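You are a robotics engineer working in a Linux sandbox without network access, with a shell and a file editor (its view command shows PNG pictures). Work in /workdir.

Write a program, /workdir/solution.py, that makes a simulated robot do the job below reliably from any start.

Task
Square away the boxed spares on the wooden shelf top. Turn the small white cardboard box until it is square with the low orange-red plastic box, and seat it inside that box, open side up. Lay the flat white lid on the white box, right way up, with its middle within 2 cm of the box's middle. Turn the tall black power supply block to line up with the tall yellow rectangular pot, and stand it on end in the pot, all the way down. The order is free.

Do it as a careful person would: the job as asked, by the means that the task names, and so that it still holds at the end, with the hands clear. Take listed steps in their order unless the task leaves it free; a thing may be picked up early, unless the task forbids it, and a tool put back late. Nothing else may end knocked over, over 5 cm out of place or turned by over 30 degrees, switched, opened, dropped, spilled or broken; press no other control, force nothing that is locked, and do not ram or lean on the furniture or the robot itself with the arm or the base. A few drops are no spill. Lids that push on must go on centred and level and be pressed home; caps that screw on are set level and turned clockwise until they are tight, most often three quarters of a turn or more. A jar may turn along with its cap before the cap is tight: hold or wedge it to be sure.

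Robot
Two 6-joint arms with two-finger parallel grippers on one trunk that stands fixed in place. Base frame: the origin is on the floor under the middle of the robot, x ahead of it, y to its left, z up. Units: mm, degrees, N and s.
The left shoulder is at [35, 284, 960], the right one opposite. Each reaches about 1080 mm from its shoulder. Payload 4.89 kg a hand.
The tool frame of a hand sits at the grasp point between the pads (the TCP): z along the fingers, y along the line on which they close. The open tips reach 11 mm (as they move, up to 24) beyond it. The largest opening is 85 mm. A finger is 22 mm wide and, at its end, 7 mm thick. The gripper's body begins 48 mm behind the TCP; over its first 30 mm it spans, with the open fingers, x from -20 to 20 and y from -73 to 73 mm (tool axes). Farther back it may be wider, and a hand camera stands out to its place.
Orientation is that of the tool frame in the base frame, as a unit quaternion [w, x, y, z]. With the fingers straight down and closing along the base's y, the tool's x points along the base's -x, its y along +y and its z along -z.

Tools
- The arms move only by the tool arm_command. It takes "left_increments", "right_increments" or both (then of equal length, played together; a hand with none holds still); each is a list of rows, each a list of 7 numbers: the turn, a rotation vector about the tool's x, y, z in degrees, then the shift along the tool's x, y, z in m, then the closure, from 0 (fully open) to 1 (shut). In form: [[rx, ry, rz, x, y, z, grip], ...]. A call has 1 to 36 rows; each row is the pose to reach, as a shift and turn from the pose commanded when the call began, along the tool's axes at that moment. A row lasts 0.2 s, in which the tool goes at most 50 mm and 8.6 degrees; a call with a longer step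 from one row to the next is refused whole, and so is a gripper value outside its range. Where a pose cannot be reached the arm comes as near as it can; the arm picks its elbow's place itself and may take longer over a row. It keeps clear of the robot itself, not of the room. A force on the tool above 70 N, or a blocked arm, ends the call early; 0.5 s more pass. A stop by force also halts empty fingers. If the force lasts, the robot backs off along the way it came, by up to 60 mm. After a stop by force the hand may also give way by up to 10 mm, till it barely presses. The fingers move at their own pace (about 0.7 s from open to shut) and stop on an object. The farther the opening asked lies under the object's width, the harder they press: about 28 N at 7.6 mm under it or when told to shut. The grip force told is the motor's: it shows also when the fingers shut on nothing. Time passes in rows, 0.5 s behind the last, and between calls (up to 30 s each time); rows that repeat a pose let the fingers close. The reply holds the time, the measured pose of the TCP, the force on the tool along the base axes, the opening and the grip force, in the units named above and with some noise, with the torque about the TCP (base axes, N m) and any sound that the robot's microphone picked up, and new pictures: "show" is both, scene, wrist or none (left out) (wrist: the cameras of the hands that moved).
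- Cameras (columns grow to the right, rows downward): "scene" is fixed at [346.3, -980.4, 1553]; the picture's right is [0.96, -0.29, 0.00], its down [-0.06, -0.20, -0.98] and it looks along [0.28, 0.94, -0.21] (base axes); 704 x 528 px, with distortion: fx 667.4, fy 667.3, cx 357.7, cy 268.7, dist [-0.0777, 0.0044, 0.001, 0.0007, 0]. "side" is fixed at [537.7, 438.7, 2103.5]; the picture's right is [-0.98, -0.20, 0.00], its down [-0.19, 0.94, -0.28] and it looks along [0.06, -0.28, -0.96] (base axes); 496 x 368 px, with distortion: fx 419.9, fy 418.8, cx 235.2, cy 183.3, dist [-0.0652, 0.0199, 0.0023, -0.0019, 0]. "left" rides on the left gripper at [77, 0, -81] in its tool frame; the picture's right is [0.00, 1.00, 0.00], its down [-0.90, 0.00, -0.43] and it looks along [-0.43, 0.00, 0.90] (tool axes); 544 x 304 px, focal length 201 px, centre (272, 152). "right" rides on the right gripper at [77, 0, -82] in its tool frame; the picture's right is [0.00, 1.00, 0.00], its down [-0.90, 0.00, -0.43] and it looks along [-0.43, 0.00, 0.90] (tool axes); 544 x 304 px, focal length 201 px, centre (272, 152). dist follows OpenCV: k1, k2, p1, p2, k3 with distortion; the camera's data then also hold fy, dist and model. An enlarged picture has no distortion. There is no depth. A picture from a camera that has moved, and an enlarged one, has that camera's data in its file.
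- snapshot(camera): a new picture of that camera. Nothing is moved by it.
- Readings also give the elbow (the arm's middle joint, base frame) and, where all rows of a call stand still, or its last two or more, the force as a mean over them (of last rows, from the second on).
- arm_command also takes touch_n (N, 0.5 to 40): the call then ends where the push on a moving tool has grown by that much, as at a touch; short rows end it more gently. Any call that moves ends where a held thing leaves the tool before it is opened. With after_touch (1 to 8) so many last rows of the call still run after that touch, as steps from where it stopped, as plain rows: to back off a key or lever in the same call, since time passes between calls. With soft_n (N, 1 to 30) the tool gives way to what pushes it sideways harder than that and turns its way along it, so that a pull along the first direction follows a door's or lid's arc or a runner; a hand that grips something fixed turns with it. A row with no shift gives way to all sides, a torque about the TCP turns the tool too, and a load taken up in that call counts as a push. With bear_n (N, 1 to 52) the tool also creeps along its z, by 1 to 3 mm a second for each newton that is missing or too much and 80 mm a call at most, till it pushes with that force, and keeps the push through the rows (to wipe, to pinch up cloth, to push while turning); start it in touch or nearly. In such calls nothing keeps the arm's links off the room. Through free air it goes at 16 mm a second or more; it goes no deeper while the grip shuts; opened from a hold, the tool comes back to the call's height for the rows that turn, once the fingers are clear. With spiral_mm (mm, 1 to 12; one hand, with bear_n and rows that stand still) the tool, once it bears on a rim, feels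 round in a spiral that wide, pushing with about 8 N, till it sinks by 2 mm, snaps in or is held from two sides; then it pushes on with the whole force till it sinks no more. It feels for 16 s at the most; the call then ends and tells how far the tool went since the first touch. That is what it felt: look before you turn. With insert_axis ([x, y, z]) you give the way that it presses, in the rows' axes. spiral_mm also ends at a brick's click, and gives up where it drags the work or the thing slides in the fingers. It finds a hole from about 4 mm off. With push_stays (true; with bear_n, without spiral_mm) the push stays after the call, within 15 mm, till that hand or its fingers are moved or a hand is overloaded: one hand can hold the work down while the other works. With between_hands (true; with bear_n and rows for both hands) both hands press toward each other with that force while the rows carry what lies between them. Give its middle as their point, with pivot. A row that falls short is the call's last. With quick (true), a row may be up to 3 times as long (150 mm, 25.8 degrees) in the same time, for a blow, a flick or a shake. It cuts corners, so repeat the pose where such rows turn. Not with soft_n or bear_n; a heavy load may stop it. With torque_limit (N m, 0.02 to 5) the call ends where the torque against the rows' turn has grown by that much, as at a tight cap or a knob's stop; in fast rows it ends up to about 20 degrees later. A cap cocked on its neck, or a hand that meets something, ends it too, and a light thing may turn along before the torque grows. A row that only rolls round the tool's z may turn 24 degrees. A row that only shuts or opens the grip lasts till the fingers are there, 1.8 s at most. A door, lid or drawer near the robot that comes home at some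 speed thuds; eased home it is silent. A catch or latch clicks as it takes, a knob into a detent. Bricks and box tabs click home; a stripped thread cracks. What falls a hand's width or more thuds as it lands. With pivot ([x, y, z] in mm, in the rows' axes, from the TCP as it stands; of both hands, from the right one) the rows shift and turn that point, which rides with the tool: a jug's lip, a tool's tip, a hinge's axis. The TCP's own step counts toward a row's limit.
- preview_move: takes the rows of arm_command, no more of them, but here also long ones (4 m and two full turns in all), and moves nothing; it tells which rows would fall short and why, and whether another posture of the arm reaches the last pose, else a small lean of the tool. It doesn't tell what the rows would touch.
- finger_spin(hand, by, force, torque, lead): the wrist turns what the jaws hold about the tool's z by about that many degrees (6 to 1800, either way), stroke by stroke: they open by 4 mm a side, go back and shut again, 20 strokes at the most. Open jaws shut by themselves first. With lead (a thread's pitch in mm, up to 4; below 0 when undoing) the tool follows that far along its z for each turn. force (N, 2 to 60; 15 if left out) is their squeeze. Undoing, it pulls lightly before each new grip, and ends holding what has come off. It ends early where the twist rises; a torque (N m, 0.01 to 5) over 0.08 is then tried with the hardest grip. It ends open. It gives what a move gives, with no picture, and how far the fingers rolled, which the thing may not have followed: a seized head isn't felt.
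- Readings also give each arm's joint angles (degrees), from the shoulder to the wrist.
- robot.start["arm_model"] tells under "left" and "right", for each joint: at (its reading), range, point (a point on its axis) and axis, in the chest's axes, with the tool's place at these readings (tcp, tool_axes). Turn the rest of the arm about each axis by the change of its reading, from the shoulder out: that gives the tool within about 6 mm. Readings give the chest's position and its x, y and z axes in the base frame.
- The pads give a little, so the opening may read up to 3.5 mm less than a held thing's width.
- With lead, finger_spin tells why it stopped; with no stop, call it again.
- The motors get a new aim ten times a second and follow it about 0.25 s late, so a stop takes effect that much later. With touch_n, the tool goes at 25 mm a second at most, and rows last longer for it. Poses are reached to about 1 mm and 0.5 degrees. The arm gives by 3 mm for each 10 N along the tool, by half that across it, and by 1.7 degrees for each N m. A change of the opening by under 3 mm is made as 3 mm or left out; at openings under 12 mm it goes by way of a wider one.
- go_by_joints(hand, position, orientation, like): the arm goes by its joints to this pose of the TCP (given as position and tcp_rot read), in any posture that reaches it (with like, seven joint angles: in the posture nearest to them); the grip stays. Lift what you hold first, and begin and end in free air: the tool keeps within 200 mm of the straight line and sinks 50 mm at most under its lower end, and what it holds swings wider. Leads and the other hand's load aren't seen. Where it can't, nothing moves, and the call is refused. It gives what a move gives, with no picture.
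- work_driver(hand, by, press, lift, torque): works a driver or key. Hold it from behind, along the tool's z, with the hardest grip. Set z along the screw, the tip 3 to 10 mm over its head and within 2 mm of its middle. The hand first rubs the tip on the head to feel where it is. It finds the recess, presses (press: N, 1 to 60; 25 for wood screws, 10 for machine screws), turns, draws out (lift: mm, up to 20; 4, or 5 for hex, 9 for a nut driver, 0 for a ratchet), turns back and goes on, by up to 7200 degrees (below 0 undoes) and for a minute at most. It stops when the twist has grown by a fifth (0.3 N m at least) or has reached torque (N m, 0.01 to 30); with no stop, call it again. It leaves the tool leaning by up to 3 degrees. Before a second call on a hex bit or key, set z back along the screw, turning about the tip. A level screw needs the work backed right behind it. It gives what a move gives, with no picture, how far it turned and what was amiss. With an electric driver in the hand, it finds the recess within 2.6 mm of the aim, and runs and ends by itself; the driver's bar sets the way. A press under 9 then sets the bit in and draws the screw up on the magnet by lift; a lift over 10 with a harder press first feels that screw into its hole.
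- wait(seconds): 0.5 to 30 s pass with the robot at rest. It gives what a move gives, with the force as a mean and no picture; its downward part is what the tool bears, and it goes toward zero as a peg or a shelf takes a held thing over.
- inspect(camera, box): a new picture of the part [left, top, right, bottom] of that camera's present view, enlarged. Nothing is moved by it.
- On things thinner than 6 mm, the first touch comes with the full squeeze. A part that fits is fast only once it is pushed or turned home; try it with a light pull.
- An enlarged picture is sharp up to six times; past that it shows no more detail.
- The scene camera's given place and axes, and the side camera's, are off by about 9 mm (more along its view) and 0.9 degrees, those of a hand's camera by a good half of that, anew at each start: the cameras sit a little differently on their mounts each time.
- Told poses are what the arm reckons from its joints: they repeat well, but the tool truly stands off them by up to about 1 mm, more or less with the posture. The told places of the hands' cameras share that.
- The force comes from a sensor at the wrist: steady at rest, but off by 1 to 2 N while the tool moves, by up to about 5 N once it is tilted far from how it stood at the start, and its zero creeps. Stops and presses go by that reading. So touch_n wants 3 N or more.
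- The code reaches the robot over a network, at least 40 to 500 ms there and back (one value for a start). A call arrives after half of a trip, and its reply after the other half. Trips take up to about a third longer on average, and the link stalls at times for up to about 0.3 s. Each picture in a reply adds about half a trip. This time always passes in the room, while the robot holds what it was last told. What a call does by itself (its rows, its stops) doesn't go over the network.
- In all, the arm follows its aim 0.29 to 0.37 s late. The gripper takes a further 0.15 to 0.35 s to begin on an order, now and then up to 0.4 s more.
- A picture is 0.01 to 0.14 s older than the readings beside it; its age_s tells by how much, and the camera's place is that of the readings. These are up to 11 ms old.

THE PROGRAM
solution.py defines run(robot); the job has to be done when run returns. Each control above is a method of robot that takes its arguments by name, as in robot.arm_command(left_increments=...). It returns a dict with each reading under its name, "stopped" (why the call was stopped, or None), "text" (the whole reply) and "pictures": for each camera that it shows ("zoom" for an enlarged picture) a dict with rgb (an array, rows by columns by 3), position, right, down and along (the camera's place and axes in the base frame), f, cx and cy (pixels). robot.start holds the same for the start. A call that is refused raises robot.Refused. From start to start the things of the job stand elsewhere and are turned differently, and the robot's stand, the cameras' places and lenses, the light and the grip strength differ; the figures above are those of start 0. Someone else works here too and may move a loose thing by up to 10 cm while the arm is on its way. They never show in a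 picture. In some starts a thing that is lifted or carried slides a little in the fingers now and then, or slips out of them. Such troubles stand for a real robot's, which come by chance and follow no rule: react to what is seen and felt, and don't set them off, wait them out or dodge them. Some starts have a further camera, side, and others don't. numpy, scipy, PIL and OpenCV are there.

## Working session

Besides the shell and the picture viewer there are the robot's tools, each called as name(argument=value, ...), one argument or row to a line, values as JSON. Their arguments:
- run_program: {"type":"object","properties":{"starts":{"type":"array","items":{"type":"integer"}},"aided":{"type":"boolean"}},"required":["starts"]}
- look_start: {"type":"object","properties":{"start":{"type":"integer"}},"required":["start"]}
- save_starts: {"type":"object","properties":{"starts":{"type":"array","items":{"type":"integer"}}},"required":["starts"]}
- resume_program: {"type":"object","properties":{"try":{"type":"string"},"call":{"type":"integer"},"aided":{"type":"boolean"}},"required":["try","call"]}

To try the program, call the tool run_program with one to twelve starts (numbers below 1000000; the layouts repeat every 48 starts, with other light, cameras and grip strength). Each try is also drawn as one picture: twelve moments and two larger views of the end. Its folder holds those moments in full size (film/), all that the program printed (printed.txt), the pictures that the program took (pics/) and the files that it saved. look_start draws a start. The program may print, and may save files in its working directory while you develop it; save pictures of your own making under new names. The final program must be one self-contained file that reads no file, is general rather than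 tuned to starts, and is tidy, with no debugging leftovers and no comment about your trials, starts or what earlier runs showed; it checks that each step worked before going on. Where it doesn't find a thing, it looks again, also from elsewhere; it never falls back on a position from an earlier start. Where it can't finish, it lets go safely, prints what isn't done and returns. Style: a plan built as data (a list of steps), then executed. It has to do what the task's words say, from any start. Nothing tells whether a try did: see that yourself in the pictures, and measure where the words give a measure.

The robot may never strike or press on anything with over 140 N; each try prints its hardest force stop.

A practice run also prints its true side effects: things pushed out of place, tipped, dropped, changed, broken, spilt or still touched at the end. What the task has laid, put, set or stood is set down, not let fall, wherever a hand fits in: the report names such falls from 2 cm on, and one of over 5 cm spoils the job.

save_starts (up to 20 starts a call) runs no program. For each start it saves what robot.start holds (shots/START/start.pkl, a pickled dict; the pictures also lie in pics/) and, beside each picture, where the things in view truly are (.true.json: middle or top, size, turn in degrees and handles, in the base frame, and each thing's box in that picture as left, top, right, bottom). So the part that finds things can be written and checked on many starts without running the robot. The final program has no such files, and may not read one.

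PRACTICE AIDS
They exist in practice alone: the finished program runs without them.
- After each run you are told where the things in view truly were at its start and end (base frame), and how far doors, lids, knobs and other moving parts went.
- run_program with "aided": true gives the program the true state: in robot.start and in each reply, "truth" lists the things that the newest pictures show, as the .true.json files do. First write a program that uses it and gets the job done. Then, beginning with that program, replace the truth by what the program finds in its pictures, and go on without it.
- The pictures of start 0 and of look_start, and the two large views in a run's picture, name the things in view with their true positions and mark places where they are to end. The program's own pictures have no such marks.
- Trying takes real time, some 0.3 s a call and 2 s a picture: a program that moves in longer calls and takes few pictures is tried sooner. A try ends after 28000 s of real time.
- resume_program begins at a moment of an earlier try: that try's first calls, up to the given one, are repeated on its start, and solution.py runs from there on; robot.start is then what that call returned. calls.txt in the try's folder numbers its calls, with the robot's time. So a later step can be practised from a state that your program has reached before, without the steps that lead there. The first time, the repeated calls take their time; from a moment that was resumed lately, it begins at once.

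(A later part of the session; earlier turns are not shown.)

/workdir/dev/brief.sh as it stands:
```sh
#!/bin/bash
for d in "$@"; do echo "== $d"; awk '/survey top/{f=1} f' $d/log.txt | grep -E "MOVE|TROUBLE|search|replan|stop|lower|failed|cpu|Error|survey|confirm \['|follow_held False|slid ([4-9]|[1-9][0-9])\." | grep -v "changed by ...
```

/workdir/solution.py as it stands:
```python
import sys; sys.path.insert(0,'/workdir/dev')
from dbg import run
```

run_program(
  starts=[0,4,10,11,12,14,15],
  aided=true,
)

```text
start 0: the program ran to its end; ended at 305 s after 295 calls; force stops 0; side effects: none; picture: runs/014_start0/film.png
truly, at the start (base frame, mm): small box middle [670.0, 294.0, 1142.0], turned -82.0 degrees; orange case top [737.0, 154.0, 1104.0], turned 50.0 degrees; small box lid middle [665.0, 497.0, 1105.0], turned 15.0 degrees; spare power supply middle [756.0, -70.0, 1197.0], turned -130.0 degrees
truly, at the end (base frame, mm): small box middle [737.0, 155.0, 1146.0], turned -130.0 degrees; orange case top [737.0, 154.0, 1104.0], turned 50.0 degrees; small box lid middle [738.0, 155.0, 1186.0], turned 50.0 degrees; spare power supply middle [909.0, 69.0, 1201.0], turned -44.0 degrees; yellow case top [909.0, 68.0, 1104.0], turned -45.0 degrees

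start 4: the program ran to its end; ended at 341 s after 302 calls; force stops 0; side effects: none; picture: runs/014_start4/film.png
truly, at the start (base frame, mm): small box middle [601.0, 133.0, 1142.0], turned 14.0 degrees; orange case top [828.0, 41.0, 1104.0], turned 56.0 degrees; small box lid middle [665.0, 370.0, 1105.0], turned 15.0 degrees; spare power supply middle [842.0, -226.0, 1197.0], turned 127.0 degrees; yellow case top [945.0, -38.0, 1104.0], turned -45.0 degrees
truly, at the end (base frame, mm): small box middle [827.0, 41.0, 1146.0], turned 55.0 degrees; orange case top [827.0, 40.0, 1104.0], turned 56.0 degrees; small box lid middle [827.0, 40.0, 1186.0], turned 55.0 degrees; spare power supply middle [945.0, -38.0, 1201.0], turned 136.0 degrees; yellow case top [945.0, -38.0, 1104.0], turned -45.0 degrees

start 10: the program ran to its end; ended at 308 s after 318 calls; force stops 0; side effects: none; picture: runs/014_start10/film.png
truly, at the start (base frame, mm): small box middle [608.0, 99.0, 1142.0], turned -89.0 degrees; orange case top [741.0, 17.0, 1104.0], turned -9.0 degrees; small box lid middle [535.0, 272.0, 1105.0], turned 15.0 degrees; spare power supply middle [727.0, -167.0, 1197.0], turned -107.0 degrees; yellow case top [847.0, -110.0, 1104.0], turned -50.0 degrees
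truly, at the end (base frame, mm): small box middle [741.0, 17.0, 1146.0], turned -9.0 degrees; orange case top [741.0, 17.0, 1104.0], turned -9.0 degrees; small box lid middle [741.0, 17.0, 1186.0], turned -9.0 degrees; spare power supply middle [846.0, -110.0, 1201.0], turned -49.0 degrees
seat the white box in the orange-red box: the white box is not seen where it was

start 11: the program ran to its end; ended at 433 s after 344 calls; force stops 0; side effects: none; picture: runs/014_start11/film.png
truly, at the start (base frame, mm): small box middle [448.0, -399.0, 1142.0], turned 111.0 degrees; orange case top [426.0, -567.0, 1104.0], turned 33.0 degrees; small box lid middle [605.0, -211.0, 1105.0], turned -30.0 degrees; spare power supply middle [465.0, -692.0, 1197.0], turned 90.0 degrees; plastic box middle [426.0, -567.0, 1127.0], turned 33.0 degrees
truly, at the end (base frame, mm): small box middle [425.0, -568.0, 1146.0], turned 33.0 degrees; orange case top [426.0, -567.0, 1104.0], turned 33.0 degrees; small box lid middle [425.0, -568.0, 1186.0], turned 34.0 degrees; spare power supply middle [591.0, -696.0, 1201.0], turned 90.0 degrees; plastic box middle [426.0, -567.0, 1127.0], turned 33.0 degrees; storage pot middle [591.0, -695.0, 1165.0], turned -90.0 degrees
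lay the lid on the white box: the right hand did not get there: stopped in row 11 (right hand): the held thing left the tool; the commanded pose is now the measured one
lay the lid on the white box: the right hand did not get there: stopped in row 12 (right hand): the held thing left the tool; the commanded pose is now the measured one

start 12: the program ran to its end; ended at 358 s after 256 calls; force stops 0; side effects: none; picture: runs/014_start12/film.png
truly, at the start (base frame, mm): small box middle [513.0, -318.0, 1142.0], turned -108.0 degrees; orange case top [565.0, -531.0, 1104.0], turned -14.0 degrees; small box lid middle [690.0, -182.0, 1105.0], turned -30.0 degrees; spare power supply middle [419.0, -715.0, 1197.0], turned -18.0 degrees; yellow case top [546.0, -675.0, 1104.0], turned -6.0 degrees; plastic box middle [565.0, -531.0, 1127.0], turned -14.0 degrees
truly, at the end (base frame, mm): small box middle [566.0, -530.0, 1146.0], turned 166.0 degrees; orange case top [565.0, -531.0, 1104.0], turned -14.0 degrees; small box lid middle [566.0, -530.0, 1186.0], turned -14.0 degrees; spare power supply middle [546.0, -675.0, 1201.0], turned -6.0 degrees; yellow case top [546.0, -675.0, 1104.0], turned -6.0 degrees; plastic box middle [565.0, -531.0, 1127.0], turned -14.0 degrees; storage pot middle [546.0, -675.0, 1165.0], turned -6.0 degrees

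start 14: the program ran to its end; ended at 275 s after 248 calls; force stops 0; side effects: none; picture: runs/014_start14/film.png
truly, at the start (base frame, mm): small box middle [645.0, 187.0, 1142.0], turned 30.0 degrees; orange case top [774.0, 133.0, 1104.0], turned 129.0 degrees; small box lid middle [637.0, 448.0, 1105.0], turned 15.0 degrees; spare power supply middle [734.0, -7.0, 1197.0], turned -160.0 degrees; yellow case top [929.0, -2.0, 1104.0], turned 42.0 degrees
truly, at the end (base frame, mm): small box middle [773.0, 133.0, 1146.0], turned -51.0 degrees; orange case top [773.0, 133.0, 1104.0], turned 129.0 degrees; small box lid middle [774.0, 132.0, 1186.0], turned -51.0 degrees; spare power supply middle [930.0, -3.0, 1201.0], turned -138.0 degrees; yellow case top [929.0, -2.0, 1104.0], turned 42.0 degrees

start 15: the program ran to its end; ended at 326 s after 292 calls; force stops 0; side effects: none; picture: runs/014_start15/film.png
truly, at the start (base frame, mm): small box middle [646.0, 213.0, 1142.0], turned -106.0 degrees; orange case top [667.0, 5.0, 1104.0], turned -99.0 degrees; small box lid middle [616.0, 419.0, 1105.0], turned 15.0 degrees; spare power supply middle [789.0, -190.0, 1197.0], turned 100.0 degrees; yellow case top [872.0, 4.0, 1104.0], turned 42.0 degrees; plastic box middle [667.0, 5.0, 1127.0], turned -99.0 degrees
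truly, at the end (base frame, mm): small box middle [667.0, 4.0, 1146.0], turned -99.0 degrees; orange case top [667.0, 5.0, 1104.0], turned -99.0 degrees; small box lid middle [667.0, 5.0, 1186.0], turned 81.0 degrees; spare power supply middle [872.0, 3.0, 1201.0], turned 42.0 degrees; yellow case top [872.0, 4.0, 1104.0], turned 42.0 degrees
```

```bash
cd /workdir; dev/brief.sh runs/014_start11; for s in 0 4 10 12 14 15; do dev/brief.sh runs/014_start$s | grep -vE "lower|survey|cpu"; done; rm -rf runs/014_*/pics; printf "import sys; sys.path.insert(0,'/workdir/dev')\nimport dbg; dbg.NO_SIDE=True\nfrom dbg import run\n" > solution.py
```

```text
== runs/014_start11
#44 survey top 1100.1 t=84.0
MOVE block pot r t25 b0 z177 l0 h154 e38 c2.1 allow 0
#87 lower [ 0.1 -0.3  1.6]
MOVE box tray r t0 b0 z76 l0 h79 e84 c0.9 allow 0
#162 lower [-0.2 -1.1 -0.1]
MOVE lid box r t0 b0 z22 l0 h36 e74 c2.0 allow 0
     #196 stop stopped in row 11 (right hand): the held thing left the tool; the commanded
#196 carry TROUBLE the right hand did not get there: stopped in row 11 (right hand): the held thing left the tool; the commanded pose is now the measured one
#206 confirm ['lid'] lrssdd box s0.88/121.0 d0.8(-0.6 0.3 0.9) lid s0.08/222.0 d4.3(-10.6 -45.5 0.9)
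#212 confirm ['lid'] lrsd lid s0.07/256.0 d5.5(-10.8 -46.0 0.9)
#216 search lid 0.96 (0.4 0.1 0.9)
MOVE lid box r t0 b0 z22 l0 h36 e86 c1.3 allow 0
     #243 stop stopped in row 12 (right hand): the held thing left the tool; the commanded
#243 carry TROUBLE the right hand did not get there: stopped in row 12 (right hand): the held thing left the tool; the commanded pose is now the measured one
MOVE lid box r t-15 b4 z24 l0 h36 e76 c2.6 allow 0
#323 lower [-0.4 -0.2  0.2]
cpu 30 pics 236 rss 281
== runs/014_start0
MOVE block None l t35 b0 z179 l0 h22 e30 c1.1 allow 0
MOVE block pot r t85 b20 z164 l6 h159 e28 c8.5 allow 0
MOVE box tray l t-20 b0 z79 l0 h79 e30 c1.5 allow 0
MOVE lid box l t15 b4 z24 l0 h36 e33 c2.4 allow 0
== runs/014_start4
MOVE block pot r t85 b20 z164 l0 h154 e22 c7.6 allow 0
MOVE box tray r t45 b0 z78 l0 h79 e38 c4.1 allow 0
MOVE lid None l t0 b0 z22 l0 h22 e70 c0.2 allow 0
MOVE lid box r t45 b6 z24 l0 h36 e30 c7.2 allow 0
== runs/014_start10
MOVE block pot r t45 b0 z183 l6 h159 e23 c5.5 allow 0
MOVE box tray l t20 b0 z79 l0 h79 e32 c1.4 allow 0
#140 confirm ['box'] lrsd box s0.04/245.0 d1.5(-15.4 -66.8 1.7)
#140 approach TROUBLE the white box is not seen where it was
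#148 confirm ['box'] lrsd tray s0.88/286.0 d0.6(0.1 -0.7 1.2) box s0.05/241.0 d2.7(-15.3 -68.9 1.7)
#154 confirm ['box'] lrsd box s0.02/322.0 d2.5(-19.3 -65.7 1.7)
#158 search box 0.84 (-0.4 -0.0 0.8)
MOVE box tray l t20 b0 z79 l0 h79 e32 c1.5 allow 0
MOVE lid box l t20 b4 z25 l0 h36 e37 c2.5 allow 0
== runs/014_start12
MOVE block pot r t30 b0 z177 l0 h154 e37 c1.9 allow 0
MOVE box tray r t5 b0 z77 l0 h79 e73 c1.3 allow 0
MOVE lid box r t0 b0 z22 l0 h36 e56 c1.5 allow 0
== runs/014_start14
MOVE block pot l t70 b24 z164 l6 h159 e25 c9.1 allow 0
MOVE box tray l t20 b0 z79 l0 h79 e37 c1.5 allow 0
MOVE lid box l t15 b4 z24 l0 h36 e32 c2.4 allow 0
== runs/014_start15
MOVE block None r t20 b0 z175 l0 h22 e29 c1.1 allow 0
MOVE block pot l t70 b22 z179 l0 h154 e31 c6.3 allow 0
MOVE box tray l t-25 b0 z79 l0 h79 e34 c1.6 allow 0
MOVE lid box l t-15 b4 z24 l0 h36 e31 c2.8 allow 0
```

run_program(
  starts=[16,17,18,19,22,25,26],
  aided=true,
)

```text
start 16: the program ran to its end; ended at 276 s after 236 calls; force stops 0; side effects: none; picture: runs/015_start16/film.png
truly, at the start (base frame, mm): small box middle [702.0, 198.0, 1142.0], turned 148.0 degrees; orange case top [691.0, -30.0, 1104.0], turned -158.0 degrees; small box lid middle [596.0, 346.0, 1105.0], turned 15.0 degrees; spare power supply middle [842.0, -120.0, 1197.0], turned -110.0 degrees; yellow case top [910.0, -3.0, 1104.0], turned -45.0 degrees; plastic box middle [691.0, -30.0, 1127.0], turned -158.0 degrees
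truly, at the end (base frame, mm): small box middle [691.0, -30.0, 1146.0], turned -158.0 degrees; orange case top [691.0, -30.0, 1104.0], turned -158.0 degrees; small box lid middle [692.0, -30.0, 1186.0], turned 22.0 degrees; spare power supply middle [909.0, -2.0, 1201.0], turned -44.0 degrees; yellow case top [910.0, -3.0, 1104.0], turned -45.0 degrees

start 17: the program ran to its end; ended at 353 s after 288 calls; force stops 0; side effects: none; picture: runs/015_start17/film.png
truly, at the start (base frame, mm): small box middle [598.0, 130.0, 1142.0], turned 41.0 degrees; orange case top [730.0, 50.0, 1104.0], turned 14.0 degrees; small box lid middle [585.0, 276.0, 1105.0], turned 15.0 degrees; spare power supply middle [787.0, -69.0, 1197.0], turned 151.0 degrees; yellow case top [910.0, -3.0, 1104.0], turned -45.0 degrees
truly, at the end (base frame, mm): small box middle [732.0, 44.0, 1146.0], turned 14.0 degrees; small box lid middle [732.0, 44.0, 1186.0], turned 14.0 degrees; spare power supply middle [909.0, -3.0, 1201.0], turned 135.0 degrees; yellow case top [909.0, -3.0, 1104.0], turned -45.0 degrees
lay the lid on the white box: the left hand did not get there: stopped in row 3 (left hand): the held thing left the tool; the commanded pose is now the measured one
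lay the lid on the white box: the grip on the white lid is not right

start 18: the program ran to its end; ended at 498 s after 410 calls; force stops 0; side effects: white box lid was dropped, not set down; picture: runs/015_start18/film.png
truly, at the start (base frame, mm): small box middle [566.0, 222.0, 1142.0], turned 158.0 degrees; orange case top [726.0, 191.0, 1104.0], turned 45.0 degrees; small box lid middle [620.0, 366.0, 1105.0], turned 15.0 degrees; spare power supply middle [882.0, -57.0, 1197.0], turned 59.0 degrees; yellow case top [785.0, 54.0, 1104.0], turned -58.0 degrees
truly, at the end (base frame, mm): small box middle [726.0, 190.0, 1146.0], turned -135.0 degrees; orange case top [726.0, 190.0, 1104.0], turned 45.0 degrees; small box lid middle [681.0, 278.0, 1105.0], turned 42.0 degrees; spare power supply middle [746.0, 28.0, 1201.0], turned 129.0 degrees; yellow case top [746.0, 27.0, 1104.0], turned -51.0 degrees
stand the power supply in the yellow pot: the power supply has slipped out
stand the power supply in the yellow pot: cannot find the power supply
lay the lid on the white box: the left hand did not get there: stopped in row 10 (left hand): the held thing left the tool; the commanded pose is now the measured one
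lay the lid on the white box: the right hand did not get there: stopped in row 1 (right hand): the held thing left the tool; the commanded pose is now the measured one
Not done: lay the lid on the white box.

start 19: the program ran to its end; ended at 344 s after 274 calls; force stops 0; side effects: none; picture: runs/015_start19/film.png
truly, at the start (base frame, mm): small box middle [558.0, 168.0, 1142.0], turned 124.0 degrees; orange case top [673.0, 74.0, 1104.0], turned -45.0 degrees; small box lid middle [546.0, 356.0, 1105.0], turned 15.0 degrees; spare power supply middle [706.0, -78.0, 1197.0], turned -87.0 degrees; yellow case top [834.0, 7.0, 1104.0], turned -32.0 degrees; plastic box middle [673.0, 74.0, 1127.0], turned -45.0 degrees
truly, at the end (base frame, mm): small box middle [674.0, 74.0, 1146.0], turned 136.0 degrees; orange case top [673.0, 74.0, 1104.0], turned -45.0 degrees; small box lid middle [674.0, 74.0, 1186.0], turned -44.0 degrees; spare power supply middle [835.0, 7.0, 1201.0], turned -32.0 degrees; yellow case top [834.0, 7.0, 1104.0], turned -32.0 degrees
stand the power supply in the yellow pot: the right hand did not get there: stopped in row 6 (right hand): the held thing left the tool; the commanded pose is now the measured one

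start 22: the program ran to its end; ended at 264 s after 224 calls; force stops 0; side effects: none; picture: runs/015_start22/film.png
truly, at the start (base frame, mm): small box middle [718.0, 172.0, 1142.0], turned -46.0 degrees; orange case top [671.0, -40.0, 1104.0], turned -24.0 degrees; small box lid middle [611.0, 325.0, 1105.0], turned 15.0 degrees; spare power supply middle [783.0, -123.0, 1197.0], turned 132.0 degrees; yellow case top [874.0, 32.0, 1104.0], turned -45.0 degrees; plastic box middle [671.0, -40.0, 1127.0], turned -24.0 degrees
truly, at the end (base frame, mm): small box middle [671.0, -41.0, 1146.0], turned -23.0 degrees; orange case top [671.0, -40.0, 1104.0], turned -24.0 degrees; small box lid middle [671.0, -40.0, 1186.0], turned -24.0 degrees; spare power supply middle [875.0, 32.0, 1201.0], turned 136.0 degrees; yellow case top [874.0, 32.0, 1104.0], turned -45.0 degrees

start 25: the program ran to its end; ended at 334 s after 222 calls; force stops 0; side effects: none; picture: runs/015_start25/film.png
truly, at the start (base frame, mm): small box middle [621.0, 146.0, 1142.0], turned 90.0 degrees; orange case top [692.0, -1.0, 1104.0], turned 176.0 degrees; small box lid middle [588.0, 296.0, 1105.0], turned 15.0 degrees; spare power supply middle [859.0, -153.0, 1197.0], turned -24.0 degrees; yellow case top [945.0, -38.0, 1104.0], turned -45.0 degrees; plastic box middle [692.0, -1.0, 1127.0], turned 176.0 degrees
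truly, at the end (base frame, mm): small box middle [692.0, 0.0, 1146.0], turned 176.0 degrees; orange case top [692.0, -1.0, 1104.0], turned 176.0 degrees; small box lid middle [691.0, 0.0, 1186.0], turned -4.0 degrees; spare power supply middle [945.0, -38.0, 1201.0], turned -44.0 degrees; yellow case top [945.0, -38.0, 1104.0], turned -45.0 degrees

start 26: the program ran to its end; ended at 304 s after 277 calls; force stops 0; side effects: none; picture: runs/015_start26/film.png
truly, at the start (base frame, mm): small box middle [617.0, 146.0, 1142.0], turned -80.0 degrees; orange case top [789.0, 98.0, 1104.0], turned 125.0 degrees; small box lid middle [641.0, 402.0, 1105.0], turned 15.0 degrees; spare power supply middle [894.0, -103.0, 1197.0], turned 94.0 degrees; yellow case top [945.0, 32.0, 1104.0], turned -45.0 degrees
truly, at the end (base frame, mm): small box middle [789.0, 98.0, 1146.0], turned -55.0 degrees; orange case top [789.0, 98.0, 1104.0], turned 125.0 degrees; small box lid middle [789.0, 98.0, 1186.0], turned -56.0 degrees; spare power supply middle [945.0, 33.0, 1201.0], turned 135.0 degrees; yellow case top [945.0, 32.0, 1104.0], turned -45.0 degrees
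```

```bash
cd /workdir; W=200 dev/brief.sh runs/015_start18 runs/015_start17 runs/015_start19
```

```text
== runs/015_start18
#46 survey top 1100.1 t=80.1
MOVE block None l t55 b20 z181 l0 h22 e32 c5.2 allow 0
#71 lower [-0.6 -0.5 -0.3]
MOVE block pot r t55 b20 z181 l0 h154 e21 c6.0 allow 0
#99 follow_held True llrs block s0.17/280.0 d1.6(15.0 12.4 28.6) pot s0.83/252.0 d0.8(-0.8 0.6 -1.6) -> (-1.1 1.6 6.3) slid 23.3 1.1
#99 replan r t56 b21 z204 l0 h154 e25 c6.0
#104 follow_held True llrs block s0.85/281.0 d0.8(-1.0 0.9 -0.4) pot s0.90/241.0 d0.7(-1.4 1.0 -1.6) -> (-1.0 0.9 -0.4) slid 7.4 1.9
#104 replan r t58 b22 z211 l0 h154 e22 c6.0
     #126 stop stopped in row 24 (right hand): the held thing left the tool; the commanded
#126 lower TROUBLE the power supply has slipped out
#133 confirm ['pot', 'block'] lrs pot s0.09/189.0 d3.2(41.2 35.3 -1.6) block s0.14/143.0 d1.4(44.5 40.3 -3.0)
#138 confirm ['pot'] lrs pot s0.12/278.0 d2.3(42.1 29.0 -1.6)
#141 search pot 0.29 (-11.6 3.4 0.4)
#144 confirm ['pot'] lrs pot s0.28/306.0 d1.1(-11.3 2.8 0.3)
#149 search pot 0.74 (-1.1 -0.6 0.3)
#155 confirm ['block'] lrs block s0.13/199.0 d2.7(44.4 34.8 -3.0)
#160 confirm ['block'] lrs block s0.11/185.0 d1.8(47.0 40.1 -3.0)
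#163 search block 0.21 (-138.1 -120.8 -3.1)
#165 confirm ['block'] rs block s0.22/217.0 d1.4(-138.3 -120.2 -3.1)
#170 search block 0.23 (286.0 -113.3 -3.1)
#173 confirm ['block'] lrs block s0.16/270.0 d1.9(286.3 -113.8 -3.0)
#178 search block 0.20 (327.2 -252.5 -3.1)
#180 confirm ['block'] lr block s0.16/216.0 d3.2(334.7 -255.5 -3.0)
#185 search block 0.21 (398.4 -295.8 -3.1)
#187 confirm ['block'] lr block s0.16/244.0 d2.0(399.8 -296.2 -3.1)
#192 search block 0.22 (440.5 -380.8 -3.1)
#193 confirm ['block'] l block s0.28/47.0 d4.6(440.0 -381.6 -3.1)
#198 search block 0.26 (524.3 -416.9 -3.1)
#200 confirm ['block'] lr block s0.27/244.0 d1.9(518.1 -415.8 -3.2)
#205 search block 0.22 (514.0 -499.3 -3.1)
#207 confirm ['block'] lr block s0.31/132.0 d4.0(516.7 -497.5 -3.1)
#212 search block 0.18 (452.2 -553.5 -3.1)
#214 confirm ['block'] lr block s0.11/244.0 d2.8(452.2 -554.3 -3.1)
#214 find_again TROUBLE cannot find the power supply
#214 is_done TROUBLE cannot find the power supply
#215 confirm ['block'] s pot s0.79/100.0 d1.3(-1.1 -1.6 0.2)
#220 confirm ['block'] lrs block s0.19/195.0 d2.0(45.5 35.6 -3.0)
#223 search block 0.88 (-0.7 -1.3 -0.1)
MOVE block pot r t45 b0 z183 l6 h159 e34 c3.0 allow 0
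#251 lower [-0.4 -0.   0.8]
MOVE box tray l t10 b0 z78 l0 h79 e34 c1.1 allow 0
#313 lower [ 0.3  0.1 -0.7]
MOVE lid box l t5 b2 z23 l0 h36 e35 c1.4 allow 0
     #342 stop stopped in row 10 (left hand): the held thing left the tool; the commanded 
#342 carry TROUBLE the left hand did not get there: stopped in row 10 (left hand): the held thing left the tool; the commanded pose is now the measured one
MOVE lid box r t40 b4 z25 l0 h36 e29 c5.4 allow 0
#369 follow_held True lrs lid s0.84/136.0 d1.0(-3.2 1.9 15.3) box s0.87/66.0 d0.8(-1.1 -0.1 1.4) -> (-3.2 1.9 15.3) slid 6.2 0.3
#369 replan r t41 b4 z31 l0 h36 e30 c5.4
     #370 stop stopped in row 1 (right hand): the held thing left the tool; the commanded 
#370 carry TROUBLE the right hand did not get there: stopped in row 1 (right hand): the held thing left the tool; the commanded pose is now the measured one
#377 confirm ['lid'] lrs box s0.90/111.0 d0.8(-1.0 0.2 1.3) lid s0.12/99.0 d1.8(7.0 -21.2 0.2)
#381 confirm ['lid'] lr lid s0.27/103.0 d2.0(12.5 -13.4 0.3)
#384 search lid 0.94 (-0.2 0.6 0.3)
cpu 68 pics 270 rss 287
== runs/015_start17
#44 survey top 1100.5 t=83.6
MOVE block pot r t75 b24 z164 l0 h154 e30 c7.1 allow 0
#76 lower [-0.2  0.1  0.7]
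MOVE box tray l t-20 b0 z79 l0 h79 e34 c1.3 allow 0
#128 lower [-0.6 -0.2 -1.5]
MOVE lid box l t15 b4 z24 l0 h36 e31 c2.2 allow 0
#159 follow_held True lrs lid s0.89/137.0 d0.7(-1.3 -0.6 1.3) box s0.91/107.0 d0.6(-0.6 -0.2 1.6) -> (-1.3 -0.6 1.3) slid 5.1 2.8
#159 replan l t12 b5 z28 l0 h36 e24 c2.2
     #168 stop stopped in row 3 (left hand): the held thing left the tool; the commanded p
#168 carry TROUBLE the left hand did not get there: stopped in row 3 (left hand): the held thing left the tool; the commanded pose is now the measured one
#175 confirm ['box', 'lid'] lrs box s0.45/129.0 d0.8(-0.4 -0.3 1.6) lid s0.00/0.0 d28.3(-2.3 7.3 -85.3)
#180 confirm ['box'] lrs box s0.54/161.0 d0.7(-0.5 -0.8 1.5)
#183 search box 0.25 (-144.8 -112.2 -3.3)
#186 confirm ['box'] lrs box s0.28/147.0 d1.4(-145.3 -111.4 -3.3)
#191 search box 0.73 (-0.5 -4.6 12.2)
#194 confirm ['lid']  lid s0.00/0.0 d28.3(-2.3 7.3 -85.3)
#196 confirm ['lid']  lid s0.00/0.0 d28.3(-2.3 7.3 -85.3)
#199 search lid 0.57 (-1.0 1.8 14.3)
MOVE lid box r t20 b4 z25 l0 h36 e24 c2.2 allow 0
#224 grip TROUBLE the grip on the white lid is not right
MOVE lid box l t-20 b4 z25 l0 h36 e32 c1.0 allow 0
#252 replan l t-19 b3 z25 l0 h36 e32 c1.0
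#271 lower [0.3 0.3 0.9]
cpu 27 pics 180 rss 279
== runs/015_start19
#46 survey top 1099.9 t=80.7
#49 confirm ['pot'] lrs pot s0.51/221.0 d1.1(0.4 -0.4 -0.7) block s0.89/214.0 d1.1(0.8 -1.6 0.3)
MOVE block pot r t85 b20 z164 l0 h154 e48 c5.9 allow 0
     #72 stop stopped in row 6 (right hand): the held thing left the tool; the commanded 
#72 carry TROUBLE the right hand did not get there: stopped in row 6 (right hand): the held thing left the tool; the commanded pose is now the measured one
MOVE block pot r t75 b20 z181 l0 h154 e41 c6.1 allow 0
#101 follow_held True lrss block s0.85/249.0 d1.0(0.5 -0.9 0.6) pot s0.69/236.0 d0.8(0.3 -0.9 -0.8) -> (0.5 -0.9 0.6) slid 6.6 1.1
#101 replan r t76 b21 z186 l0 h154 e40 c6.1
#128 lower [0.3 0.4 1.4]
#134 confirm ['pot'] lrs pot s0.55/239.0 d0.8(0.1 -1.2 -0.9) block s0.71/132.0 d0.9(-0.3 -1.3 -0.3)
MOVE box tray l t5 b0 z77 l0 h79 e33 c1.0 allow 0
#184 lower [ 0.3  0.5 -0.5]
MOVE lid box l t5 b2 z23 l0 h36 e39 c1.7 allow 0
#252 lower [-0.  -0.2  1.9]
#261 confirm ['block'] lrs pot s0.68/196.0 d1.0(0.3 -2.0 -0.9) block s0.46/73.0 d1.2(-0.0 -1.9 -0.3)
cpu 27 pics 172 rss 286
```

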